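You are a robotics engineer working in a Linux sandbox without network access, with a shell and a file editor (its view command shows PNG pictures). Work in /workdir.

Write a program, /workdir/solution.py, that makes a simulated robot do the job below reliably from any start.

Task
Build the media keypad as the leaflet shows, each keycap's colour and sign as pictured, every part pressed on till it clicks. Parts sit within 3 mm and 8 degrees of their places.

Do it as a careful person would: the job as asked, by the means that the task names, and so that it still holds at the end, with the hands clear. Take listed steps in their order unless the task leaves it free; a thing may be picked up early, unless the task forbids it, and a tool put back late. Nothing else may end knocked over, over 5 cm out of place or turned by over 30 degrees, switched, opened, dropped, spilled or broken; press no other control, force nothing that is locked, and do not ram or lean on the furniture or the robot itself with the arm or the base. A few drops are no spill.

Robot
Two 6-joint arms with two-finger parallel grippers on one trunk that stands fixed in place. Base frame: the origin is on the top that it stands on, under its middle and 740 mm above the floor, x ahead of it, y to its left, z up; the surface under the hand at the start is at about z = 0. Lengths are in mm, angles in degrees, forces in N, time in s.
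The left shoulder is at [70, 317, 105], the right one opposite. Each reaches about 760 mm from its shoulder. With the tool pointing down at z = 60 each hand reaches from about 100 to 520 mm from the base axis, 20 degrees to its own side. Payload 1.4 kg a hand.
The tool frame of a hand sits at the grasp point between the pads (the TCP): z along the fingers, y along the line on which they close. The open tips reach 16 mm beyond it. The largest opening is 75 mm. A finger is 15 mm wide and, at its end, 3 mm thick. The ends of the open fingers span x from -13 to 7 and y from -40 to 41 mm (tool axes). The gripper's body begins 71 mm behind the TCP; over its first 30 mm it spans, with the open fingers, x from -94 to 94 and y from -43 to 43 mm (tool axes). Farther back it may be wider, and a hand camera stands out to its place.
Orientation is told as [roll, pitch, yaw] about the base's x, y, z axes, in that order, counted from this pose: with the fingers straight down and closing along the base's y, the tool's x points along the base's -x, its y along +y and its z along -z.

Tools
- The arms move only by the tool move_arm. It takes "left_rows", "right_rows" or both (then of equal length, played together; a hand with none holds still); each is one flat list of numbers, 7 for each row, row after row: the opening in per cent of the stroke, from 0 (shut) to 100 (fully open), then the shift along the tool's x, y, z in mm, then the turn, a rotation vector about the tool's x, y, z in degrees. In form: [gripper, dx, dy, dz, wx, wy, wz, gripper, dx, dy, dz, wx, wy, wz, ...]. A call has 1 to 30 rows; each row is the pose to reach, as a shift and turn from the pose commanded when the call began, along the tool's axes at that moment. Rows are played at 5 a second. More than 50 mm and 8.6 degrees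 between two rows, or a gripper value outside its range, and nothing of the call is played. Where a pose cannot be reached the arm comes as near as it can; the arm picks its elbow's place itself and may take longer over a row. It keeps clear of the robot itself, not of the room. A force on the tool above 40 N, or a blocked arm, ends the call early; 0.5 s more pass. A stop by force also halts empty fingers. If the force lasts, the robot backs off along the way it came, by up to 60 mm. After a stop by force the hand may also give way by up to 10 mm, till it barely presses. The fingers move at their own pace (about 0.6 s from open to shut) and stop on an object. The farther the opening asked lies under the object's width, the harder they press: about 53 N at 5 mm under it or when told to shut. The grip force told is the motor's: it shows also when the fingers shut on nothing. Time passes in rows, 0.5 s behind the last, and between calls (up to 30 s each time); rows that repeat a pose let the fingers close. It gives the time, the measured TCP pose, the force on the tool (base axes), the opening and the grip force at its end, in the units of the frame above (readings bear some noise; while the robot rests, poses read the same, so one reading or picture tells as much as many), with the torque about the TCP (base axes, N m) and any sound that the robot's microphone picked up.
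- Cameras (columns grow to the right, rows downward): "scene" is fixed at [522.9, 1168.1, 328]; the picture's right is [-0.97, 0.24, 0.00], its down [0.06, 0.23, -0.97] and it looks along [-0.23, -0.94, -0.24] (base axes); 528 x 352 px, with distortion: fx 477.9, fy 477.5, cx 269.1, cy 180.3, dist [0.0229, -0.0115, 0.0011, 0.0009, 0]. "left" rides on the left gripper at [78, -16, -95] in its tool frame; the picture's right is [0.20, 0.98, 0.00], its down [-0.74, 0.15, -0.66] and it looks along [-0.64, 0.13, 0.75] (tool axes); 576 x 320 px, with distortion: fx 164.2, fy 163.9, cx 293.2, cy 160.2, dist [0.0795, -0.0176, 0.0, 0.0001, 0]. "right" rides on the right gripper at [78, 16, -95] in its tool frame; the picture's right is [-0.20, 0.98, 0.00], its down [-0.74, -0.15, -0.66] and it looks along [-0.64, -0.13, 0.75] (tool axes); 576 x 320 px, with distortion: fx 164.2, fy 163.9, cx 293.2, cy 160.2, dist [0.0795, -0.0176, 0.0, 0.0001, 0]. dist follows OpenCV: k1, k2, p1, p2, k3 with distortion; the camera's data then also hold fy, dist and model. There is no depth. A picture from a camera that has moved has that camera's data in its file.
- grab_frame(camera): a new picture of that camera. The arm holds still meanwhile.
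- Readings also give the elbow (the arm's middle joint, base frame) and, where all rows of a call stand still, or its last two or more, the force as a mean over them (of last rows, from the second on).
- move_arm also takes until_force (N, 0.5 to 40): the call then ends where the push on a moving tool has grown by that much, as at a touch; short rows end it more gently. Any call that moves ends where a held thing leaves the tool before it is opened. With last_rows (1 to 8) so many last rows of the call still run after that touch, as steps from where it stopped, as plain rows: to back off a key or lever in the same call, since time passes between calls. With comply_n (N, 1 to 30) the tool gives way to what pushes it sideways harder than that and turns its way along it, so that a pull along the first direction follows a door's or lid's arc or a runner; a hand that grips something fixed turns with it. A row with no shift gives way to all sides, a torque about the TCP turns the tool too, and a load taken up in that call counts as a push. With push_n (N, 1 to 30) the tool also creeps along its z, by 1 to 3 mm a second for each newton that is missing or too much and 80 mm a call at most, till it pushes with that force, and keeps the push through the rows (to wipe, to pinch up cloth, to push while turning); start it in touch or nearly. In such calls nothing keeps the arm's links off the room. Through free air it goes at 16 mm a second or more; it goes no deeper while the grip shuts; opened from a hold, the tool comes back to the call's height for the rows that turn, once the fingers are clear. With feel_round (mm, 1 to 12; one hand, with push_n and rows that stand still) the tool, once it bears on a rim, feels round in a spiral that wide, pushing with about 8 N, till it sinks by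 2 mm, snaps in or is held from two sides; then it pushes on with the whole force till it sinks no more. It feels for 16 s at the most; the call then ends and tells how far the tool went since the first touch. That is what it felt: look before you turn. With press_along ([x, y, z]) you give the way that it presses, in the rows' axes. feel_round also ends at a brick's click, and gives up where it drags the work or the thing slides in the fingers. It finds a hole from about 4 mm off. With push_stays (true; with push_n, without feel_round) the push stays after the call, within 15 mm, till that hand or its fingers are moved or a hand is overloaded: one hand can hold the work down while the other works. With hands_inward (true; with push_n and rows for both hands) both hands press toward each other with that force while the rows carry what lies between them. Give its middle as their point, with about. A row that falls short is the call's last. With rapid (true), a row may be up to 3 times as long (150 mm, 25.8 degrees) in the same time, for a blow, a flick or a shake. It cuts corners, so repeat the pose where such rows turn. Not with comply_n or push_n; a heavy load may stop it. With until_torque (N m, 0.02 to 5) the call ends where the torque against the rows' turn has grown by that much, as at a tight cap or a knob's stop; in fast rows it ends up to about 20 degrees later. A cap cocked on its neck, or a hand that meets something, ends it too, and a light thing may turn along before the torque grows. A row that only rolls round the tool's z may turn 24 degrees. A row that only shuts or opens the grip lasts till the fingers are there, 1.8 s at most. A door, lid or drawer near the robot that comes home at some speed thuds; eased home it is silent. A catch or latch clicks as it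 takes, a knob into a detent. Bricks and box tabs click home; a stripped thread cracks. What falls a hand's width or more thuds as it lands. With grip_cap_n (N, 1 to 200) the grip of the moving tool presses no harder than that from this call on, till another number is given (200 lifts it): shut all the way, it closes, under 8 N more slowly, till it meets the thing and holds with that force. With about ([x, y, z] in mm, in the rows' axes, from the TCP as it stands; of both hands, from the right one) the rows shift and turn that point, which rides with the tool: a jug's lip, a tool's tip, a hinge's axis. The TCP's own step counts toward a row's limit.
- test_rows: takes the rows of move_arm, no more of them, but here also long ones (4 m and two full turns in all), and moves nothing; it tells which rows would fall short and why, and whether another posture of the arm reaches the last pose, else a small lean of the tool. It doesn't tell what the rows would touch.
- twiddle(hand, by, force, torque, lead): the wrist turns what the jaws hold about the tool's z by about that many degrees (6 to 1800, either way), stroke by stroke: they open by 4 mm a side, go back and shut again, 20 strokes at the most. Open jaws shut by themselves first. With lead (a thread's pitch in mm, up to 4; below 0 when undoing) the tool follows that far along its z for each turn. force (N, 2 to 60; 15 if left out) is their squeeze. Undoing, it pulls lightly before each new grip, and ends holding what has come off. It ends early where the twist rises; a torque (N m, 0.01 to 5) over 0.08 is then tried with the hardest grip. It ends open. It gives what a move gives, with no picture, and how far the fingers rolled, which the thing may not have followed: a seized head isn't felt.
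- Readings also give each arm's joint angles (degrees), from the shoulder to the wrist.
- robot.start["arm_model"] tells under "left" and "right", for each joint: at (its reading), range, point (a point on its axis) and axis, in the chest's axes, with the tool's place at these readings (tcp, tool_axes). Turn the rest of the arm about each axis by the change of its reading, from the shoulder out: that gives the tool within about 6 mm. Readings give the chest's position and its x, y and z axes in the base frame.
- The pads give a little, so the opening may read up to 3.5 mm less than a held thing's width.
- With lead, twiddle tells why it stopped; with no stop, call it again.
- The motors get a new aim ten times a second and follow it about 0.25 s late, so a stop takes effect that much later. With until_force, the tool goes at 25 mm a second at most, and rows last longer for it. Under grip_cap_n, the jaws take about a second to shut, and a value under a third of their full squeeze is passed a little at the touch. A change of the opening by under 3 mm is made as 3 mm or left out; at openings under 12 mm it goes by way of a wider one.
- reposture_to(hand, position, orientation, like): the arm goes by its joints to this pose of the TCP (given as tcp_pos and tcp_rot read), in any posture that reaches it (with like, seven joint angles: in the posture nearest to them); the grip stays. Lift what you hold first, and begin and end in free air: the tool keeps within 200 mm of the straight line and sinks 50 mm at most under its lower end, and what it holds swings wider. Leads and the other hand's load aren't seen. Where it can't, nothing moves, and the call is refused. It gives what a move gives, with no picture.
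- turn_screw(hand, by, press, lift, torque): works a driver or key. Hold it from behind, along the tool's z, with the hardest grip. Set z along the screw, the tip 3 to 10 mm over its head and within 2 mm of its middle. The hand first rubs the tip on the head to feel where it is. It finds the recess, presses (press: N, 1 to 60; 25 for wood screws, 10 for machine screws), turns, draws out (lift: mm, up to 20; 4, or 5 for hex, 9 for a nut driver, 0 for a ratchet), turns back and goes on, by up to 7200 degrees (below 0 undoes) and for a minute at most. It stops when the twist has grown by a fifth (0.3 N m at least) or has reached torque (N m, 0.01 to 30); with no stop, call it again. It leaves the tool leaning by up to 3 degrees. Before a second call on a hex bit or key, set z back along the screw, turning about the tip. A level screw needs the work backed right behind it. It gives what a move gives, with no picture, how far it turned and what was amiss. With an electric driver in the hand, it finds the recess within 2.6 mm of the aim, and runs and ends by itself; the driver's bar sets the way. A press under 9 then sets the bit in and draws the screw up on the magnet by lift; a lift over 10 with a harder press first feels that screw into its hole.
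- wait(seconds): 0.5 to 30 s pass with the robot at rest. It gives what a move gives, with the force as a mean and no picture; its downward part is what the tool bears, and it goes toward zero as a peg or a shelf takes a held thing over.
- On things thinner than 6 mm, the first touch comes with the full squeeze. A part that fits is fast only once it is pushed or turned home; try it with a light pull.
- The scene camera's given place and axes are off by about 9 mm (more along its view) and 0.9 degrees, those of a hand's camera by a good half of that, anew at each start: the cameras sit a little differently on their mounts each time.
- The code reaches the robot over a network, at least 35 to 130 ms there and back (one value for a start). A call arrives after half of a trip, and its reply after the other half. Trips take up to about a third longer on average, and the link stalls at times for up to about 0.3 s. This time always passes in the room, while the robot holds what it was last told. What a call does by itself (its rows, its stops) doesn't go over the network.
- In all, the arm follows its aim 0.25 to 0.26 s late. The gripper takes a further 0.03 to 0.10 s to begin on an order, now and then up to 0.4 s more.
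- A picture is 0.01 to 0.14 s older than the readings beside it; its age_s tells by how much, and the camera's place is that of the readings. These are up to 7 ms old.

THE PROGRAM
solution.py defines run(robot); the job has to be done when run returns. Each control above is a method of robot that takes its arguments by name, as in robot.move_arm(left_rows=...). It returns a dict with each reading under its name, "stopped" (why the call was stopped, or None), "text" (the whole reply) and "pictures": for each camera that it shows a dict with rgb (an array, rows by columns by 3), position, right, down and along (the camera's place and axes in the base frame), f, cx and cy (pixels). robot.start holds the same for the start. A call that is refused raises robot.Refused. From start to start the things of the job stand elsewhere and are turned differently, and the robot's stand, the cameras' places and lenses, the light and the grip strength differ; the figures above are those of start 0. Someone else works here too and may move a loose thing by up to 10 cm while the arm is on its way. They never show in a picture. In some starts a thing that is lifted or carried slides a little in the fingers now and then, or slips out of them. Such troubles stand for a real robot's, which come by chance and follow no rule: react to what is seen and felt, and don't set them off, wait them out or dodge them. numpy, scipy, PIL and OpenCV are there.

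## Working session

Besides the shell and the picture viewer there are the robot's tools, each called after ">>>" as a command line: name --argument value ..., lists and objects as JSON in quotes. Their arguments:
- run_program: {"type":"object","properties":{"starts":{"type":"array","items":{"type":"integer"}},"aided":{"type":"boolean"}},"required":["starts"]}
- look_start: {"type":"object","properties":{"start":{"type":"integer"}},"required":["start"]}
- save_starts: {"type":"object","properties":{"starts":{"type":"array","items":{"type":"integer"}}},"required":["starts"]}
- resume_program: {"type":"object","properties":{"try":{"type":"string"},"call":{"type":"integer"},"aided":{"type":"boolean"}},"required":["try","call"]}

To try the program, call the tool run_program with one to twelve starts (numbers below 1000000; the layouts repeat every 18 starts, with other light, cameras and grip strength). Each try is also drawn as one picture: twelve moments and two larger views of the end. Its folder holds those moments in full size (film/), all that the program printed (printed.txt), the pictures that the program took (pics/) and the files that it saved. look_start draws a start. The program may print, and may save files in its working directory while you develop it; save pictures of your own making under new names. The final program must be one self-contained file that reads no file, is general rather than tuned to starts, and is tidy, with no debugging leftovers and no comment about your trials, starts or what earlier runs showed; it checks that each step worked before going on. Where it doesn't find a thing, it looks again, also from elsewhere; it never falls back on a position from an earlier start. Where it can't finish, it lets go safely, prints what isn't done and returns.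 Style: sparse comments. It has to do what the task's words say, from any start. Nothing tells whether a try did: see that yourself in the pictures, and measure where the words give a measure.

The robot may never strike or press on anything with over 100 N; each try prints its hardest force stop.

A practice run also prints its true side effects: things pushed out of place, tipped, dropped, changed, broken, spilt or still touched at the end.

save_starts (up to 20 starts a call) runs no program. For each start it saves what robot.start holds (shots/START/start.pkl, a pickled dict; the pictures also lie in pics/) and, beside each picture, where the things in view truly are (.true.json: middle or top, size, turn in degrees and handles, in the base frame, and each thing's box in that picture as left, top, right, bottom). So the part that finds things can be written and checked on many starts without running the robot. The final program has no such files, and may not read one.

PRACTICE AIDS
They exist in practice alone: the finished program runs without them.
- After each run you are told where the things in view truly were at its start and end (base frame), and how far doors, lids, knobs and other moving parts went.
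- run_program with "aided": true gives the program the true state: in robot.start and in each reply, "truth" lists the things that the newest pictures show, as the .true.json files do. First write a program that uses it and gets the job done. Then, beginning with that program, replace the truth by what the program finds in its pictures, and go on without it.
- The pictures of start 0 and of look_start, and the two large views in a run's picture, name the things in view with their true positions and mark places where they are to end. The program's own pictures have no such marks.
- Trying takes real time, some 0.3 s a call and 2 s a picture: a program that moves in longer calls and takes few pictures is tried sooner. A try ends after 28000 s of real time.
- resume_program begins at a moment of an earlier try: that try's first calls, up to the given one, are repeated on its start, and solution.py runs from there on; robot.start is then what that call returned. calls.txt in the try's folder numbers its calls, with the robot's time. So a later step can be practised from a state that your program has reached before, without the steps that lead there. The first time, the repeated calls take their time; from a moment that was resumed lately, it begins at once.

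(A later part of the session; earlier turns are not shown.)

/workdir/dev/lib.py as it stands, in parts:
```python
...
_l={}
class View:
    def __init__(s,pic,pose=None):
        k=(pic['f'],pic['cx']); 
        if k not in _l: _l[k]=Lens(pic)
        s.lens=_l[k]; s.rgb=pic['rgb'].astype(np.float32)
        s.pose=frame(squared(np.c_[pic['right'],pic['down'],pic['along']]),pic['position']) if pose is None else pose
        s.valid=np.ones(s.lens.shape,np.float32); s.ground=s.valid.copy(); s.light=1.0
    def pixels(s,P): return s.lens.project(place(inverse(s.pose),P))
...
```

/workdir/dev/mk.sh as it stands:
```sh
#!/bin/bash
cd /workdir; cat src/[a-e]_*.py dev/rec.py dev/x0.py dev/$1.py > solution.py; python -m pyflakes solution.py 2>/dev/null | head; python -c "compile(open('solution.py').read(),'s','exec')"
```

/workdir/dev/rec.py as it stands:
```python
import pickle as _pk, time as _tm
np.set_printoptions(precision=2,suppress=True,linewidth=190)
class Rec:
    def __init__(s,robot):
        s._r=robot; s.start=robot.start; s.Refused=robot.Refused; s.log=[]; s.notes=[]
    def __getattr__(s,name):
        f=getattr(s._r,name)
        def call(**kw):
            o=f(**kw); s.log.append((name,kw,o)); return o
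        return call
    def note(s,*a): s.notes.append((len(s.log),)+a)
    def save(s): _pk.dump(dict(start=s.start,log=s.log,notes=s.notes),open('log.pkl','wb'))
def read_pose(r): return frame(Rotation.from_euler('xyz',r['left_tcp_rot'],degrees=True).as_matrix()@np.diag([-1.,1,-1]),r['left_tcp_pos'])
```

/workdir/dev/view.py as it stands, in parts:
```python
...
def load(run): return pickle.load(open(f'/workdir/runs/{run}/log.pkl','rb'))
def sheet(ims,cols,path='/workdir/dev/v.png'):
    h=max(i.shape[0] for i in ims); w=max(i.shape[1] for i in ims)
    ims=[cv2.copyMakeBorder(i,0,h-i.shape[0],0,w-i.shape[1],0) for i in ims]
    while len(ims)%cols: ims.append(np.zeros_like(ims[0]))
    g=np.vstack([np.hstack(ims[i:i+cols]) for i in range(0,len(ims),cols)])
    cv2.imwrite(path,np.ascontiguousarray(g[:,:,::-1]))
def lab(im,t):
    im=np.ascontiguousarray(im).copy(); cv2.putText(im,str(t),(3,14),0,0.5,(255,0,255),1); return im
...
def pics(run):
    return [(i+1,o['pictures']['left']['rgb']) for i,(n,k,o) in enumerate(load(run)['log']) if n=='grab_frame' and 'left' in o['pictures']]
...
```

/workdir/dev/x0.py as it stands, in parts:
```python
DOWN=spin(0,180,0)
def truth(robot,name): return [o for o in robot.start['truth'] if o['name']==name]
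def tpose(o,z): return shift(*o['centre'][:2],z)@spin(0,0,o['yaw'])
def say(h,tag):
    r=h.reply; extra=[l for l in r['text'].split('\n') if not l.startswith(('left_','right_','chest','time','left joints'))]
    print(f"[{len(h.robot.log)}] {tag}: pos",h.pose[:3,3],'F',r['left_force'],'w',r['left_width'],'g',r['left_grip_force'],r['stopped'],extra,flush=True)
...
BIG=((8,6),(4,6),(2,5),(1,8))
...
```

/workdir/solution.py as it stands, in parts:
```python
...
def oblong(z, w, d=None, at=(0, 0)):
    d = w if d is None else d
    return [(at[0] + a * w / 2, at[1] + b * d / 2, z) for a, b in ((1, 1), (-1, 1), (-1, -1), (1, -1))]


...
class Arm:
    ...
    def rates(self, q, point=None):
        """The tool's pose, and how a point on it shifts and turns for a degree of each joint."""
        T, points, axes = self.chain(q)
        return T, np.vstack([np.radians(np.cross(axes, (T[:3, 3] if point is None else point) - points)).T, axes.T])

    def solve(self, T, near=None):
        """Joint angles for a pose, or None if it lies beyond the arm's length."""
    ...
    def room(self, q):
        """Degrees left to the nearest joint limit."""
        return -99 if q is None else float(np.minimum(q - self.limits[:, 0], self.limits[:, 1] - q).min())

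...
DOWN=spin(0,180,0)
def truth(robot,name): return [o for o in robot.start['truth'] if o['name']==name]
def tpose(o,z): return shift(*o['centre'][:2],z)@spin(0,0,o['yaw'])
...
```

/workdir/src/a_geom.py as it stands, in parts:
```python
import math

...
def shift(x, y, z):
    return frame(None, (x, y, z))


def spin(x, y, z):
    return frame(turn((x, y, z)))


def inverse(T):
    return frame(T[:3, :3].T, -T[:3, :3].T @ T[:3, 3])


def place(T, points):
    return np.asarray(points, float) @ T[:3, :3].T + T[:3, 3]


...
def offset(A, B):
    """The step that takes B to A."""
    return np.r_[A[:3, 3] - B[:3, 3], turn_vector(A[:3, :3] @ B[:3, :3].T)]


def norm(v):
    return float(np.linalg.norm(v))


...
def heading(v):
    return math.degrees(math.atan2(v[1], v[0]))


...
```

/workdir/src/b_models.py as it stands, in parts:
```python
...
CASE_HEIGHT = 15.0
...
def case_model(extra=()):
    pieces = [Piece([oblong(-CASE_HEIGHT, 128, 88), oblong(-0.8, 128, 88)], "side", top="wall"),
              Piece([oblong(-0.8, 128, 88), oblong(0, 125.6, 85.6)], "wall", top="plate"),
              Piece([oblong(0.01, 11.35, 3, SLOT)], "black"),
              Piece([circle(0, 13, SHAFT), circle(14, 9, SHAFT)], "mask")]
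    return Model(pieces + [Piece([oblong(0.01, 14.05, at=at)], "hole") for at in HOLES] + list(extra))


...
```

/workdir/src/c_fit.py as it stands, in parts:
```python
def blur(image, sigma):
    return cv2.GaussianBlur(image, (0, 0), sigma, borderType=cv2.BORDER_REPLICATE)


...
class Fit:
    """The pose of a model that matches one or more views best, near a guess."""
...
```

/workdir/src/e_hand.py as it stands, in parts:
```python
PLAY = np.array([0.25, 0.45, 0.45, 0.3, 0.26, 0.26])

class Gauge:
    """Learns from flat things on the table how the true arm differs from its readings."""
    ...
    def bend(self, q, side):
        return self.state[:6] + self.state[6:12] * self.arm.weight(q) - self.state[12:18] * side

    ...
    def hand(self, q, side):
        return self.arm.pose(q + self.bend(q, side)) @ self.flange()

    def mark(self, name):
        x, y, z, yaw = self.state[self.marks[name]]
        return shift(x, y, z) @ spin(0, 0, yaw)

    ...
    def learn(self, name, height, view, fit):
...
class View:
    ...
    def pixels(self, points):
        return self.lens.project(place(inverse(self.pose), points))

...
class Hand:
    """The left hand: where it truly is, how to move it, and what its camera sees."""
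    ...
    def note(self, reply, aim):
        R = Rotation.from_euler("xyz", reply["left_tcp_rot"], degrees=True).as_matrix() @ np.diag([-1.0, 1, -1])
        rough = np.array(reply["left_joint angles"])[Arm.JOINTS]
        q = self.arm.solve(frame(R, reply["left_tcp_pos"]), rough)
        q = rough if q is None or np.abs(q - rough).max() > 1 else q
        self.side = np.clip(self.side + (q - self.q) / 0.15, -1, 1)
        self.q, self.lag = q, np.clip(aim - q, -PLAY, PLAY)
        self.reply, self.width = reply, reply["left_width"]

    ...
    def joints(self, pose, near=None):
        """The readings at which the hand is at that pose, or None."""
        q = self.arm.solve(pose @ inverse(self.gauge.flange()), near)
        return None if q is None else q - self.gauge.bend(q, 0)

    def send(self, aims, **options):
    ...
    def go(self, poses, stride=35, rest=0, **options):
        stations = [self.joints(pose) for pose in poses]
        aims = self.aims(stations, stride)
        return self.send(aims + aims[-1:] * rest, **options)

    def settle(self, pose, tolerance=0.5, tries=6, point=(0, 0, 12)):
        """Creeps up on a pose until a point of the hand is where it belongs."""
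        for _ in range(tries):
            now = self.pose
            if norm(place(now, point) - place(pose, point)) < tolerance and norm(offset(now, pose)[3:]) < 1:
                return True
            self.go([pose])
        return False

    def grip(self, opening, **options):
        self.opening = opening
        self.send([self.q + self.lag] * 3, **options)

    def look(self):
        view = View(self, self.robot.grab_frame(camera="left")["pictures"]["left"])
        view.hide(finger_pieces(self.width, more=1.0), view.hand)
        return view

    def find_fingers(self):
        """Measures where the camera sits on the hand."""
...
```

View /workdir/dev/v.png

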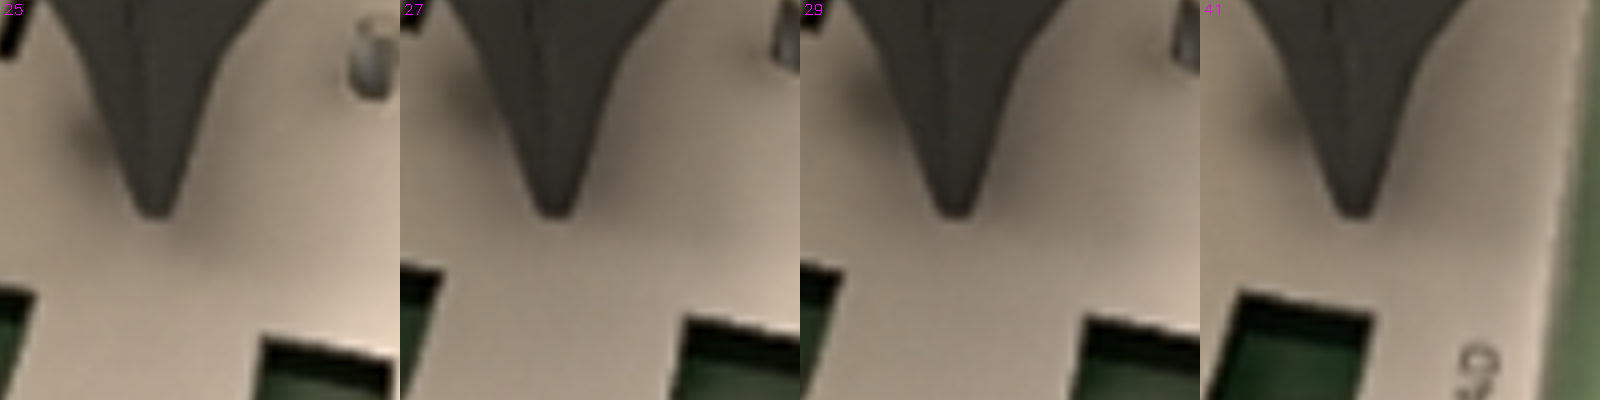

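```bash
cd /workdir
python - <<'EOF'
s=open('src/e_hand.py').read()
s=s.replace("PLAY = np.array([0.25, 0.45, 0.45, 0.3, 0.26, 0.26])","PLAY = np.array([0.2, 0.48, 0.43, 0.2, 0.23, 0.23])")
s=s.replace("""        self.q, self.lag = q, np.clip(aim - q, -PLAY, PLAY)
""","""        self.lag = np.clip(np.where(np.abs(q - self.q) > 0.15, np.sign(q - self.q), aim - q), -PLAY, PLAY)
        self.q = q
""")
a=s.index("    def settle("); b=s.index("    def grip(")
s=s[:a]+'''    def creep(self, pose, point, weights):
        """The small step of the fewest joints, and the fewest reversals, that brings a point of the hand there."""
        now, slack = self.pose, self.gauge.state[12:18]
        J = self.arm.rates(self.q + self.gauge.bend(self.q, self.side), place(now, point))[1] * weights[:, None]
        error = offset(pose @ shift(*point), now @ shift(*point)) * weights
        options = []
        for used in itertools.product((0, 1), repeat=6):
            A = J * used
            step = np.linalg.solve(A.T @ A + 0.05 * np.eye(6), A.T @ error)
            way = np.sign(step)
            lead = (way * (PLAY + slack) - self.lag - slack * self.side) * used
            risk = np.linalg.norm(J, axis=0) * (0.25 * np.abs(lead) + 0.02 * np.array(used))
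            options.append((norm(A @ step - error) ** 2 + norm(risk) ** 2, step + lead))
        return self.q + self.lag + min(options, key=lambda option: option[0])[1]

    def settle(self, pose, sideways=0.6, upright=1.0, tries=6, point=(2, 0, 16)):
        """Creeps up on a pose until a point of the hand is where it belongs."""
        weights = np.array([1, 1, sideways / upright, 0.6, 0.6, 0.6])
        for _ in range(tries):
            error = offset(pose @ shift(*point), self.pose @ shift(*point))
            if norm(error[:2]) < sideways and abs(error[2]) < upright and norm(error[3:]) < 1.5:
                return True
            if norm(error) > 12:
                self.go([pose])
            else:
                self.send([self.creep(pose, point, weights)])
        return False

'''+s[b:]
open('src/e_hand.py','w').write(s)
s=open('src/a_geom.py').read().replace("import math","import itertools\nimport math"); open('src/a_geom.py','w').write(s)
EOF
cat > dev/e4.py <<'EOF'
def work(robot):
    h=Hand(robot); rng=np.random.default_rng(3); h.find_fingers()
    case=tpose(truth(robot,'keypad case')[0],15); leaf=tpose(truth(robot,'keypad leaflet')[0],0)
    hold=tpose(truth(robot,'switch holder')[0],12); tray=tpose(truth(robot,'keycap tray')[0],4)
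    v=h.look(); n=0
    def ok(T,target,size):
        q=h.joints(T)
        if h.arm.room(q)<4: return False
        pts=place(T,[(0,0,16),(78,-16,-95),(-44,0,-80),(-44,0,-240)]); L=place(inverse(leaf),pts)
        if (np.linalg.norm(np.maximum(np.abs(L[:,:2])-(210,96),0),axis=1)<[40,40,80,60]).any() or (np.linalg.norm(pts[:,:2],axis=1)<170).any() or pts[:3,2].min()<45: return False
        v.pose=T@h.mount; uv=v.pixels(place(target,oblong(0,*size)+[(0,0,0)])); u=np.round(uv).astype(int)
        if (u<5).any() or (u>(570,314)).any(): return False
        return v.valid[u[:,1],u[:,0]].sum()>=4 and v.valid[u[4,1],u[4,0]]
    for target,size,N,name in ((case,(128,88),26,'case'),(hold,(204,100),12,'holder'),(tray,(200,100),7,'tray')):
        Ts=[]
        for _ in range(20000):
            p=target[:3,3]+rng.uniform(-1,1,3)*(170,170,0); p[2]=rng.uniform(50,170 if name=='case' else 110); hd=heading(p-h.arm.root)
            T=shift(*p)@spin(0,0,hd)@spin(rng.uniform(-15,15),rng.uniform(-40,15),0)@spin(0,0,rng.uniform(-110,110))@DOWN
            if ok(T,target,size): Ts.append(T)
            if len(Ts)==N: break
        for T in Ts:
            a=h.pose; h.go([shift(0,0,max(0,90-a[2,3]))@a if h.arm.room(h.joints(shift(0,0,max(0,90-a[2,3]))@a))>2 else a,T]); h.look(); robot.note(name,h.q,h.side,h.width)
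        print(name,len(Ts))
    # settle test
    N=[]
    for k in range(12):
        T=shift(case[0,3]+rng.uniform(-30,30),case[1,3]+rng.uniform(0,60),70)@spin(0,0,rng.uniform(-60,60))@DOWN
        h.go([shift(0,0,25)@T,T]); n=len(robot.log); e=offset(h.pose,T); h.settle(T,tries=10); N.append(len(robot.log)-n); print(e,N[-1],offset(h.pose,T))
EOF
dev/mk.sh e4
```

```text
(no output)
```

>>> run_program --starts '[0,23]' --aided true

```text
start 0: the program ran to its end; ended at 0 s after 1 calls; force stops 0; side effects: none; picture: runs/009_start0/film.png
truly, at the start (base frame, mm): keypad case middle [353.0, 346.0, 14.0], turned -33.0 degrees; key switch middle [571.0, 353.0, 8.0], turned 78.0 degrees; key switch middle [542.0, 387.0, 8.0], turned 105.0 degrees; key switch middle [605.0, 435.0, 8.0], turned -139.0 degrees; key switch middle [525.0, 589.0, 8.0], turned 51.0 degrees; key switch middle [492.0, 561.0, 8.0], turned 102.0 degrees; key switch middle [478.0, 353.0, 8.0], turned -20.0 degrees; blue keycap middle [154.0, 168.0, 9.0], turned -128.0 degrees; green keycap middle [221.0, 176.0, 9.0], turned -128.0 degrees; purple keycap middle [124.0, 130.0, 9.0], turned -128.0 degrees; yellow keycap middle [162.0, 100.0, 9.0], turned -128.0 degrees; red keycap middle [183.0, 206.0, 9.0], turned -128.0 degrees; white keycap middle [192.0, 138.0, 9.0], turned -128.0 degrees; display module middle [374.0, 455.0, 10.0], turned 66.0 degrees; copper knob middle [112.0, 76.0, 12.0], turned -128.0 degrees; switch holder middle [495.0, 467.0, 6.0], turned -135.0 degrees
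truly, at the end (base frame, mm): keypad case middle [353.0, 346.0, 14.0], turned -33.0 degrees; key switch middle [571.0, 353.0, 8.0], turned 78.0 degrees; key switch middle [542.0, 387.0, 8.0], turned 105.0 degrees; key switch middle [605.0, 435.0, 8.0], turned -139.0 degrees; key switch middle [525.0, 589.0, 8.0], turned 51.0 degrees; key switch middle [492.0, 561.0, 8.0], turned 102.0 degrees; key switch middle [478.0, 353.0, 8.0], turned -20.0 degrees; blue keycap middle [154.0, 168.0, 9.0], turned -128.0 degrees; green keycap middle [221.0, 176.0, 9.0], turned -128.0 degrees; purple keycap middle [124.0, 130.0, 9.0], turned -128.0 degrees; yellow keycap middle [162.0, 100.0, 9.0], turned -128.0 degrees; red keycap middle [183.0, 206.0, 9.0], turned -128.0 degrees; white keycap middle [192.0, 138.0, 9.0], turned -128.0 degrees; display module middle [374.0, 455.0, 10.0], turned 66.0 degrees; copper knob middle [112.0, 76.0, 12.0], turned -128.0 degrees; switch holder middle [495.0, 467.0, 6.0], turned -135.0 degrees
Traceback (most recent call last):
  File "solution.py", line 688, in run
    try: work(robot)
         ~~~~^^^^^^^
  File "solution.py", line 694, in work
    case=tpose(truth(robot,'keypad case')[0],15); leaf=tpose(truth(robot,'keypad leaflet')[0],0)
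                                                             ~~~~~~~~~~~~~~~~~~~~~~~~~~~~~^^^
IndexError: list index out of range

start 23: the program ran to its end; ended at 0 s after 1 calls; force stops 0; side effects: none; picture: runs/009_start23/film.png
truly, at the start (base frame, mm): keypad case middle [298.0, 308.0, 14.0], turned 125.0 degrees; key switch middle [593.0, 388.0, 8.0], turned -156.0 degrees; key switch middle [541.0, 404.0, 8.0], turned 54.0 degrees; key switch middle [607.0, 448.0, 8.0], turned -172.0 degrees; key switch middle [547.0, 574.0, 14.0], turned -123.0 degrees; key switch middle [432.0, 497.0, 8.0], turned 142.0 degrees; key switch middle [480.0, 537.0, 8.0], turned -132.0 degrees; blue keycap middle [160.0, 191.0, 9.0], turned -130.0 degrees; green keycap middle [228.0, 197.0, 9.0], turned -130.0 degrees; purple keycap middle [129.0, 155.0, 9.0], turned -130.0 degrees; yellow keycap middle [165.0, 124.0, 9.0], turned -130.0 degrees; red keycap middle [191.0, 228.0, 9.0], turned -130.0 degrees; white keycap middle [197.0, 160.0, 9.0], turned -130.0 degrees; display module middle [430.0, 373.0, 6.0], turned 166.0 degrees; keypad leaflet middle [490.0, 58.0, 133.0], turned -124.0 degrees; switch holder middle [527.0, 499.0, 6.0], turned -123.0 degrees
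truly, at the end (base frame, mm): keypad case middle [298.0, 308.0, 14.0], turned 125.0 degrees; key switch middle [593.0, 388.0, 8.0], turned -156.0 degrees; key switch middle [541.0, 404.0, 8.0], turned 54.0 degrees; key switch middle [607.0, 448.0, 8.0], turned -172.0 degrees; key switch middle [547.0, 574.0, 14.0], turned -123.0 degrees; key switch middle [432.0, 497.0, 8.0], turned 142.0 degrees; key switch middle [480.0, 537.0, 8.0], turned -132.0 degrees; blue keycap middle [160.0, 191.0, 9.0], turned -130.0 degrees; green keycap middle [228.0, 197.0, 9.0], turned -130.0 degrees; purple keycap middle [129.0, 155.0, 9.0], turned -130.0 degrees; yellow keycap middle [165.0, 124.0, 9.0], turned -130.0 degrees; red keycap middle [191.0, 228.0, 9.0], turned -130.0 degrees; white keycap middle [197.0, 160.0, 9.0], turned -130.0 degrees; display module middle [430.0, 373.0, 6.0], turned 166.0 degrees; keypad leaflet middle [490.0, 58.0, 133.0], turned -124.0 degrees; switch holder middle [527.0, 499.0, 6.0], turned -123.0 degrees
Traceback (most recent call last):
  File "solution.py", line 688, in run
    try: work(robot)
         ~~~~^^^^^^^
  File "solution.py", line 695, in work
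    hold=tpose(truth(robot,'switch holder')[0],12); tray=tpose(truth(robot,'keycap tray')[0],4)
                                                               ~~~~~~~~~~~~~~~~~~~~~~~~~~^^^
IndexError: list index out of range
```

```bash
cd /workdir && cat > dev/layouts.py <<'EOF'
import json,glob,pickle,numpy as np
L={}
for d in glob.glob('/workdir/shots/*'):
    s=int(d.split('/')[-1])%18; T=L.setdefault(s,{})
    for f in glob.glob(d+'/pics/*.true.json'):
        J=json.load(open(f))
        for o in (J if isinstance(J,list) else J['things']): T[(o['name'],tuple(o['centre']))]=(o['name'],*o['centre'],o['yaw'],o['tilt'])
L={s:list(T.values()) for s,T in L.items()}
for s,T in L.items():
    n=[o[0] for o in T]
    if 'keycap tray' not in n:
        b=[o for o in T if o[0]=='blue keycap'][0]; a=np.radians(b[4]); c,si=np.cos(a),np.sin(a)
        T.append(('keycap tray',round(b[1]+23.2*c-23.6*si),round(b[2]+23.2*si+23.6*c),5,b[4],0))
pickle.dump(L,open('/workdir/dev/layouts.pkl','wb'))
if __name__=='__main__':
  for s in sorted(L):
    f=lambda n:' '.join('(%d,%d,%d y%d%s)'%(*o[1:5],' t%d'%o[5] if o[5] else '') for o in L[s] if o[0]==n)
    print(s,'case',f('keypad case'),'leaf',f('keypad leaflet'),'hold',f('switch holder'),'tray',f('keycap tray'),'disp',f('display module'),'\n   ',f('key switch'))
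EOF
python dev/layouts.py
```

```text
0 case (353,346,14 y-33) leaf  hold (495,467,6 y-135) tray (158,135,5 y-128) disp (374,455,10 y66 t90) 
    (571,353,8 y78) (542,387,8 y105) (605,435,8 y-139) (525,589,8 y51) (492,561,8 y102) (478,353,8 y-20)
1 case (388,297,14 y105) leaf  hold (512,509,6 y-144) tray (202,167,5 y-119) disp (406,448,10 y93 t90) 
    (597,411,8 y98) (552,433,8 y-30) (582,460,8 y105) (558,572,14 y-144) (501,374,8 y-177) (480,515,14 y-144)
2 case (306,279,14 y-62) leaf (458,100,133 y-126) hold (495,467,6 y-135) tray (158,147,5 y-139) disp (425,495,6 y136 t25) 
    (593,529,10 y90 t17) (552,367,8 y-100) (646,482,8 y175) (522,588,8 y-16) (466,549,8 y-47 t79) (377,445,8 y166)
3 case (367,286,14 y161) leaf  hold (495,467,6 y-135) tray (129,158,5 y-130) disp (533,529,14 y32) 
    (589,421,8 y160) (645,431,8 y26) (604,486,8 y38) (411,482,8 y132) (458,525,8 y112) (462,468,14 y-135)
4 case (433,318,14 y-57) leaf  hold  tray (214,200,5 y-129) disp (429,501,10 y-72 t24) 
    (658,478,8 y-139) (640,510,8 y-58) (609,444,8 y-111) (564,588,14 y-134) (482,390,8 y12) (548,425,8 y-75)
5 case (298,308,14 y125) leaf (490,58,133 y-124) hold (527,499,6 y-123) tray (163,158,5 y-130) disp (430,373,6 y166 t25) 
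    (593,388,8 y-156) (541,404,8 y54) (607,448,8 y-172) (547,574,14 y-123) (432,497,8 y142) (480,537,8 y-132)
6 case (329,291,14 y2) leaf (458,34,133 y-142) hold  tray (148,155,5 y-145) disp (510,589,10 y55 t90) 
    (567,394,8 y135) (612,485,8 y-89) (557,431,8 y-12) (394,401,8 y-92) (445,515,8 y-132) (462,468,14 y-135)
7 case (315,311,14 y165) leaf  hold (495,467,6 y-135) tray (168,142,5 y-147) disp (381,437,10 y178 t24) 
    (569,380,8 y13) (524,406,8 y-82) (589,439,8 y79) (530,536,14 y-135) (558,572,8 y30) (516,594,8 y93)
8 case (388,270,14 y147) leaf (484,58,133 y-140) hold  tray (167,139,5 y-138) disp (487,359,6 y72 t25) 
    (595,526,8 y-141) (613,434,8 y72) (522,399,8 y-20) (549,568,9 y-45 t6) (496,502,14 y-135) (470,537,8 y-70)
9 case (353,360,14 y129) leaf  hold  tray (210,181,5 y-129) disp (500,497,14 y-121) 
    (586,518,8 y-116 t79) (604,433,8 y-32) (625,500,8 y-107) (469,406,8 y-109) (496,382,8 y135) (421,451,8 y86)
10 case (310,305,14 y58) leaf (462,0,133 y-137) hold  tray (180,143,5 y-130) disp (579,544,9 y72 t22) 
    (523,409,9 y115 t6) (576,416,8 y-81) (496,434,14 y-135) (530,536,14 y-135) (383,450,8 y-150) (430,362,8 y-105)
11 case (386,308,14 y-94) leaf  hold (530,502,6 y-135) tray (187,198,5 y-131) disp (402,456,6 y-60 t25) 
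    (639,525,8 y156) (620,458,8 y-77) (577,414,8 y1) (517,585,8 y158) (447,515,8 y81) (467,403,8 y-44)
12 case (390,297,14 y-43) leaf (455,65,133 y-127) hold (495,467,6 y-135) tray (158,164,5 y-133) disp (449,500,11 y-11 t28) 
    (606,482,8 y6) (568,407,8 y-165) (513,398,8 y64) (402,468,8 y-146) (375,443,8 y-155) (516,579,8 y154)
13 case (292,302,14 y-24) leaf  hold (495,467,6 y-135) tray (137,162,5 y-136) disp (420,370,6 y-120 t25) 
    (618,446,8 y127) (517,391,8 y48) (641,473,8 y-106) (471,355,8 y-159) (566,557,8 y73) (509,574,8 y-163)
14 case (341,358,14 y-37) leaf  hold  tray (174,191,5 y-132) disp (568,634,6 y131 t25) 
    (644,429,8 y112) (605,461,8 y2) (532,470,14 y-135) (461,518,8 y39) (498,561,8 y-95) (511,388,8 y44)
15 case (375,267,14 y-7) leaf (488,28,133 y-132) hold  tray (146,140,5 y-130) disp (373,448,6 y-83 t25) 
    (594,443,8 y-104) (577,376,8 y165) (616,497,8 y-16) (528,589,8 y108) (484,370,8 y33) (443,504,8 y101)
16 case (304,298,14 y39) leaf  hold (495,467,6 y-135) tray (152,163,5 y-131) disp (444,416,14 y-135) 
    (595,423,8 y-90) (589,593,8 y-112) (559,385,8 y58) (389,412,8 y-88 t79) (417,382,8 y146) (481,356,8 y-151)
17 case (367,319,14 y-87) leaf  hold  tray (177,175,5 y-133) disp (449,421,9 y-125 t23) 
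    (621,452,8 y-111) (673,498,8 y43) (617,497,8 y-39) (544,611,8 y108) (467,531,8 y169) (533,422,9 y132 t11)
```

```bash
cd /workdir && python - <<'EOF'
import pickle
L=pickle.load(open('dev/layouts.pkl','rb'))
open('dev/lay.py','w').write('LAYOUTS='+repr(L)+'\n')
s=open('dev/x0.py').read()
s=s.replace("def truth(robot,name): return [o for o in robot.start['truth'] if o['name']==name]",
"""def truth(robot,name):
    c=[o for o in robot.start['truth'] if o['name']=='keypad case'][0]['centre']
    T=min(LAYOUTS.values(),key=lambda T:min(norm(np.array(o[1:4])-c) for o in T if o[0]=='keypad case'))
    return [dict(centre=o[1:4],yaw=o[4],tilt=o[5]) for o in T if o[0]==name]""")
open('dev/x0.py','w').write(s)
EOF
sed -i 's#dev/rec.py dev/x0.py#dev/rec.py dev/lay.py dev/x0.py#' dev/mk.sh; dev/mk.sh e4
```

```text
(no output)
```

>>> run_program --starts '[2,12]' --aided true

```text
start 2: the program ran to its end; ended at 204 s after 146 calls; force stops 0; side effects: none; picture: runs/010_start2/film.png
truly, at the start (base frame, mm): keypad case middle [306.0, 279.0, 14.0], turned -62.0 degrees; key switch middle [593.0, 529.0, 10.0], turned 90.0 degrees; key switch middle [552.0, 367.0, 8.0], turned -100.0 degrees; key switch middle [646.0, 482.0, 8.0], turned 175.0 degrees; key switch middle [522.0, 588.0, 8.0], turned -16.0 degrees; key switch middle [466.0, 549.0, 8.0], turned -47.0 degrees; key switch middle [377.0, 445.0, 8.0], turned 166.0 degrees; blue keycap middle [160.0, 180.0, 9.0], turned -139.0 degrees; green keycap middle [228.0, 176.0, 9.0], turned -139.0 degrees; red keycap middle [196.0, 212.0, 9.0], turned -139.0 degrees; white keycap middle [191.0, 144.0, 9.0], turned -139.0 degrees; display module middle [425.0, 495.0, 6.0], turned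 136.0 degrees; switch holder middle [495.0, 467.0, 6.0], turned -135.0 degrees; keypad leaflet middle [458.0, 100.0, 133.0], turned -126.0 degrees; keycap tray middle [158.0, 147.0, 5.0], turned -139.0 degrees
truly, at the end (base frame, mm): keypad case middle [306.0, 279.0, 14.0], turned -62.0 degrees; key switch middle [593.0, 529.0, 10.0], turned 90.0 degrees; key switch middle [552.0, 367.0, 8.0], turned -100.0 degrees; key switch middle [646.0, 482.0, 8.0], turned 175.0 degrees; key switch middle [522.0, 588.0, 8.0], turned -16.0 degrees; key switch middle [466.0, 549.0, 8.0], turned -47.0 degrees; key switch middle [377.0, 445.0, 8.0], turned 166.0 degrees; blue keycap middle [160.0, 180.0, 9.0], turned -139.0 degrees; green keycap middle [228.0, 176.0, 9.0], turned -139.0 degrees; purple keycap middle [124.0, 149.0, 9.0], turned -139.0 degrees; yellow keycap middle [155.0, 113.0, 9.0], turned -139.0 degrees; red keycap middle [196.0, 212.0, 9.0], turned -139.0 degrees; white keycap middle [191.0, 144.0, 9.0], turned -139.0 degrees; display module middle [425.0, 495.0, 6.0], turned 136.0 degrees; copper knob middle [102.0, 98.0, 12.0], turned -139.0 degrees; keypad leaflet middle [458.0, 100.0, 133.0], turned -126.0 degrees
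case 26
holder 12
tray 7
[-1.37  0.71  2.2   0.41  0.04 -0.32] 4 [ 0.23 -0.03 -0.1  -0.14  0.69  0.14]
[-0.82 -1.12 -0.3  -0.18 -0.26  0.23] 4 [-0.34  0.49  0.4   0.28 -0.54 -0.02]
[ 0.8  -0.56  1.2   0.31 -0.52 -0.18] 1 [ 0.   -0.06 -0.9   0.22 -0.02  0.32]
[-2.79 -1.2  -1.5  -0.48  0.18 -0.26] 5 [ 0.    0.21  0.2   0.24 -1.32  0.33]
[ 0.35  0.38  1.3   0.24 -0.21  0.2 ] 6 [-0.15  0.48 -0.5  -0.43  0.33 -0.1 ]
[ 0.4  -0.97  1.1  -0.3  -0.34  0.25] 1 [ 0.19 -0.37 -0.1  -0.    0.   -0.25]
[-2.85  2.02 -4.1   0.15  0.61 -0.21] 2 [-0.33  0.14 -0.6  -0.34 -0.73  0.3 ]
[ 1.16 -2.09  1.4  -0.17 -0.27 -0.22] 1 [ 0.16 -0.59  0.3   0.36  0.03 -0.32]
[ 1.1   1.21 -3.    0.07  0.21 -0.07] 10 [ 0.89  0.55  0.2  -0.76  1.    0.13]
[-2.06 -0.01  1.4   0.01  0.14  0.53] 3 [ 0.07  0.33  0.4   0.03 -0.64  0.38]
[-0.05 -2.3   2.    0.02 -0.14 -0.34] 3 [ 0.33  0.34  0.4   0.04 -0.28  0.01]
[ 0.71  0.84  2.4  -0.25 -0.16 -0.08] 1 [ 0.21 -0.46 -0.1  -0.19  0.12 -0.38]

start 12: the program ran to its end; ended at 236 s after 172 calls; force stops 0; side effects: none; picture: runs/010_start12/film.png
truly, at the start (base frame, mm): keypad case middle [390.0, 297.0, 14.0], turned -43.0 degrees; key switch middle [606.0, 482.0, 8.0], turned 6.0 degrees; key switch middle [568.0, 407.0, 8.0], turned -165.0 degrees; key switch middle [513.0, 398.0, 8.0], turned 64.0 degrees; key switch middle [402.0, 468.0, 8.0], turned -146.0 degrees; key switch middle [375.0, 443.0, 8.0], turned -155.0 degrees; key switch middle [516.0, 579.0, 8.0], turned 154.0 degrees; blue keycap middle [156.0, 198.0, 9.0], turned -133.0 degrees; green keycap middle [224.0, 201.0, 9.0], turned -133.0 degrees; red keycap middle [189.0, 233.0, 9.0], turned -133.0 degrees; white keycap middle [192.0, 165.0, 9.0], turned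 -133.0 degrees; display module middle [449.0, 500.0, 11.0], turned -11.0 degrees; keypad leaflet middle [455.0, 65.0, 133.0], turned -127.0 degrees; switch holder middle [495.0, 467.0, 6.0], turned -135.0 degrees; keycap tray middle [158.0, 164.0, 5.0], turned -133.0 degrees
truly, at the end (base frame, mm): keypad case middle [390.0, 297.0, 14.0], turned -43.0 degrees; key switch middle [606.0, 482.0, 8.0], turned 6.0 degrees; key switch middle [568.0, 407.0, 8.0], turned -165.0 degrees; key switch middle [513.0, 398.0, 8.0], turned 64.0 degrees; key switch middle [402.0, 468.0, 8.0], turned -146.0 degrees; key switch middle [375.0, 443.0, 8.0], turned -155.0 degrees; key switch middle [516.0, 579.0, 8.0], turned 154.0 degrees; blue keycap middle [156.0, 198.0, 9.0], turned -133.0 degrees; green keycap middle [224.0, 201.0, 9.0], turned -133.0 degrees; purple keycap middle [124.0, 163.0, 9.0], turned -133.0 degrees; yellow keycap middle [159.0, 130.0, 9.0], turned -133.0 degrees; red keycap middle [189.0, 233.0, 9.0], turned -133.0 degrees; white keycap middle [192.0, 165.0, 9.0], turned -133.0 degrees; display module middle [449.0, 500.0, 11.0], turned -11.0 degrees; copper knob middle [108.0, 110.0, 12.0], turned -133.0 degrees; switch holder middle [495.0, 467.0, 6.0], turned -135.0 degrees
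case 26
holder 12
tray 7
[-2.21 -0.64 -2.3   0.44  0.45 -0.03] 4 [ 0.19 -0.04 -0.9  -0.14  0.71 -0.03]
[ 1.79 -0.63  3.3  -0.12 -0.43  0.28] 4 [ 0.29  0.27 -0.1   0.3  -0.41 -0.12]
[ 0.85  0.58  3.2   0.07 -0.35  0.14] 7 [ 0.11 -0.25  0.9   0.06 -0.92 -0.13]
[-1.42  1.23  2.4   0.3   0.09 -0.18] 8 [-0.42  0.12 -0.2  -0.35 -1.09  0.12]
[-0.   -0.58  2.9  -0.17 -0.15  0.37] 7 [-0.6  -0.08  0.9   0.65 -0.27 -0.03]
[ 0.93  1.75  0.2   0.41 -0.28  0.3 ] 7 [ 0.12  0.05  0.   -0.55 -1.32  0.  ]
[ 2.25 -0.68  2.4  -0.05 -0.51  0.12] 3 [-0.24 -0.07  0.7   0.48  0.25  0.39]
[ 1.19 -0.58  4.5   0.14 -1.   -0.05] 8 [-0.4  -0.04 -0.    0.44 -0.88 -0.01]
[ 1.18  1.96 -1.1   0.3  -0.28 -0.  ] 7 [ 0.07 -0.34  0.5  -0.59 -0.75  0.19]
[ 0.65 -0.76  0.2  -0.19  0.05  0.02] 5 [ 0.32  0.27  0.6  -0.08 -0.29  0.26]
[-3.15  0.53 -0.1  -0.06 -0.08  0.06] 4 [ 0.35 -0.36  0.3   0.08 -0.06  0.25]
[-1.   -0.58 -4.1  -0.11  0.7   0.17] 3 [ 0.28 -0.14  0.4  -0.04 -0.22  0.09]
```

```bash
cd /workdir/dev && cat >> lib.py <<'EOF'
LAY=pickle.load(open('/workdir/dev/layouts.pkl','rb'))
def tr(s,name,z=0): return [shift(o[1],o[2],z)@spin(0,0,o[4]) for o in LAY[s%18] if o[0]==name]
DOWN=spin(0,180,0); BIG=((8,6),(4,6),(2,5),(1,8))
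_View=globals()['HandView']
class Replay:
    """walks a log, keeping a Hand's state"""
    def __init__(s,run):
        s.D=V.load(run); s.start=s.D['start']; s.h=Hand(s); s.i=0; s.tags={n[0]:n[1:] for n in s.D['notes']}
    def grab_frame(s,camera): return s.D['log'][s.i][2]
    def __iter__(s):
        for s.i,(n,k,o) in enumerate(s.D['log']):
            if n=='grab_frame':
                if 'left' in o['pictures']: yield s.i+1,s.tags.get(s.i+1,(None,))[0]
            elif 'left_tcp_pos' in o: s.h.note(o,s.h.q)
def repose(h,v):
    v.hand=h.gauge.hand(v.q,v.side); v.pose=v.hand@h.mount; return v
EOF
python - <<'EOF'
s=open('lib.py').read()
s=s.replace("_l={}\nclass View:","_l={}\nHandView=View\nclass PView:").replace("_View=globals()['HandView']\n","")
open('lib.py','w').write(s)
EOF
cat > t10.py <<'EOF'
from lib import *
from scipy.optimize import least_squares
def collect(run,st,cm):
    R=Replay(run); h=R.h; case=tr(st,'keypad case',CASE_HEIGHT)[0]; O=[]
    for c,tag in R:
        if c==1: m0=h.mount; h.find_fingers(); print('mount',h.mount[:3,3]-m0[:3,3])
        if tag!='case': continue
        v=h.look(); G=[case] if len(O)>3 else [shift(a,b,0)@case for a in (-15,0,15) for b in (-15,0,15)]
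        f=min((Fit(cm,[v],T,(20,5),BIG) for T in G),key=lambda f:f.misfit)
        if f.misfit>22: print('bad',c,f.misfit); continue
        s=h.gauge.learn('case',CASE_HEIGHT,v,f); case=h.gauge.mark('case'); O.append((v,inverse(v.pose)@f.pose,f)); print('%.0f/%.1f'%(f.misfit,s),end=' ')
    print(); return h,O
def batch(h,O,scale=True):
    g=h.gauge; x0=Gauge(h.arm); sd=np.sqrt(np.diag(x0.spread))+1e-3; keep=g.state.copy()
    def res(x):
        g.state=x[:28]; r=[]
        for v,M,f in O:
            M=M.copy(); M[:3,3]*=1+x[28]/100*scale
            r.append(offset(g.hand(v.q,v.side)@h.mount@M,g.mark('case'))*[1,1,1,3,3,5]*2)
        return np.r_[np.ravel(r),(x[:24]-x0.state)/sd/np.r_[[1]*6,[3]*12,[2]*6],(x[26]-15)/.3,x[28]/10]
    f=least_squares(res,np.r_[keep,0],max_nfev=6); x=f.x; cov=np.linalg.inv(f.jac.T@f.jac)
    print('rms',(f.fun[:6*len(O)].reshape(-1,6)/[2,2,2,6,6,10]).std(0),'scale %.2f +- %.2f'%(x[28],cov[28,28]**.5),'\n off',x[:6],'comp',x[6:12],'\n bl',x[12:18],'fl',x[18:24],x[24:28]); g.state=x[:28]
if __name__=='__main__':
  for run,st in (('010_start2',2),('010_start12',12)):
    h,O=collect(run,st,case_model()); batch(h,O)
EOF
python t10.py
```

```text
mount [ 9.35  2.63 -1.12]
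14/0.6 16/12.0 17/5.1 16/11.0 15/4.6 14/2.7 20/9.0 21/12.7 13/6.3 15/13.1 11/9.8 13/8.5 16/21.7 19/4.5 12/10.8 20/14.4 19/18.0 16/5.7 14/10.6 12/7.5 21/52.8 18/6.1 15/7.7 16/8.9 14/9.5 13/4.9 
rms [4.39 1.97 4.3  1.93 0.83 1.19] scale -4.81 +- 0.21 
 off [ 2.13 -4.89  4.57 -2.68 -1.07 -0.31] comp [ 0.    0.16  0.29 -1.37 -2.28 -0.  ] 
 bl [ 0.13 -0.    0.01  0.09  0.4  -0.09] fl [-9.75  0.79 -3.74 -0.12  0.65  0.  ] [290.75 269.17  14.88 -64.8 ]
mount [ 3.3   5.63 -3.11]
14/1.2 14/11.6 13/9.3 16/12.2 12/7.2 13/18.3 17/40.4 11/62.7 15/91.2 18/175.7 14/40.0 17/84.8 17/38.1 21/51.2 bad 32 25.4706245831321
bad 34 24.519839599608893
11/42.8 12/19.9 11/27.9 15/32.7 17/60.2 11/41.6 20/44.8 13/27.6 16/25.6 16/24.1 
rms [18.98 13.49 14.75  7.45  7.65  5.39] scale -41.26 +- 0.18 
 off [  0.55  -8.22  21.45 -13.24   8.27  -1.75] comp [ 0.    0.14  0.72 -3.5  -2.2   0.  ] 
 bl [ 1.92  0.02  0.04 -0.24 -1.28 -2.75] fl [-47.79 -12.47 -16.86   2.97 -10.71   0.55] [287.68 307.28  23.95 -43.89]
```

```bash
cd /workdir/dev && cat > t11.py <<'EOF'
from lib import *
ims=[]
for s in list(range(0,21))+[36,37,1001]:
    S=pickle.load(open(f'../shots/{s}/start.pkl','rb')); o=[]
    for c in ('left','scene'):
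        im=blur(S['pictures'][c]['rgb'].astype(np.float32),1); r,g,b=im.transpose(2,0,1); m=(g>r*1.0)&(g>b*1.08)&(g>50)
        o+=[np.median(im[m],0).round(),round(m.mean(),2),round(float((S['pictures'][c]['rgb']-im)[m].std()),1)]
    print(s,*o)
    if s in (1,3,4,6,8,9,13,14,16): ims.append(V.lab(S['pictures']['scene']['rgb'],s))
V.sheet(ims,3)
for run in ('010_start2','010_start12'):
    for c,im in V.pics(run)[::6]:
        im=blur(im.astype(np.float32),1); r,g,b=im.transpose(2,0,1); m=(g>r*1.0)&(g>b*1.08)&(g>50); print(np.median(im[m],0).round(),np.median(im[250:300,250:300].reshape(-1,3),0).round(),end=' | ')
    print()
EOF
python t11.py
```

```text
0 [162. 185. 135.] 0.27 3.2 [152. 163. 117.] 0.22 2.5
1 [124. 146. 108.] 0.25 2.7 [122. 144. 103.] 0.44 3.8
2 [127. 151. 113.] 0.23 3.6 [128. 143. 104.] 0.24 2.1
3 [125. 148. 112.] 0.23 2.6 [142. 164. 121.] 0.23 4.2
4 [171. 187. 142.] 0.23 3.1 [151. 172. 133.] 0.25 3.4
5 [109. 127.  93.] 0.23 2.0 [116. 132.  91.] 0.22 1.9
6 [126. 148. 106.] 0.25 3.1 [75. 88. 62.] 0.44 2.1
7 [121. 144. 106.] 0.24 2.2 [112. 131.  94.] 0.45 2.7
8 [181. 201. 154.] 0.26 3.2 [157. 182. 142.] 0.22 3.6
9 [120. 143. 107.] 0.24 3.8 [136. 158. 116.] 0.4 4.4
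10 [125. 143. 104.] 0.25 2.9 [125. 144. 106.] 0.25 3.2
11 [139. 161. 118.] 0.24 2.8 [122. 141. 102.] 0.51 2.1
12 [139. 150. 111.] 0.22 2.2 [136. 154. 115.] 0.27 3.9
13 [131. 146. 107.] 0.24 2.6 [132. 152. 111.] 0.3 3.0
14 [109. 133. 104.] 0.24 3.6 [101. 126.  98.] 0.26 3.6
15 [116. 137.  99.] 0.26 1.8 [113. 131.  94.] 0.24 3.8
16 [138. 156. 123.] 0.44 2.7 [139. 158. 124.] 0.25 3.5
17 [118. 149. 119.] 0.25 4.9 [112. 141. 111.] 0.25 3.8
18 [143. 162. 119.] 0.27 2.8 [119. 140. 103.] 0.54 3.2
19 [115. 133. 101.] 0.24 2.3 [106. 118.  88.] 0.32 2.6
20 [107. 127.  94.] 0.22 2.5 [110. 131. 100.] 0.23 3.3
36 [129. 154. 113.] 0.27 2.2 [129. 153. 112.] 0.55 3.9
37 [114. 140. 108.] 0.24 3.0 [113. 135.  99.] 0.38 2.7
1001 [112. 134. 101.] 0.24 1.9 [117. 144. 109.] 0.27 2.7
[124. 147. 110.] [43. 39. 33.] | [114. 137. 101.] [55. 52. 45.] | [118. 140. 105.] [53. 49. 42.] | [129. 152. 114.] [48. 45. 39.] | [120. 143. 107.] [41. 38. 32.] | [126. 151. 113.] [41. 39. 32.] | [120. 143. 106.] [48. 46. 40.] | [118. 142. 105.] [52. 49. 43.] | 
[139. 149. 110.] [43. 35. 28.] | [125. 136.  99.] [60. 51. 44.] | [146. 158. 116.] [39. 37. 27.] | [149. 160. 119.] [50. 42. 34.] | [136. 148. 108.] [43. 38. 31.] | [141. 152. 111.] [63. 54. 47.] | [135. 147. 107.] [37. 35. 27.] | [136. 147. 108.] [54. 45. 39.] | 
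```

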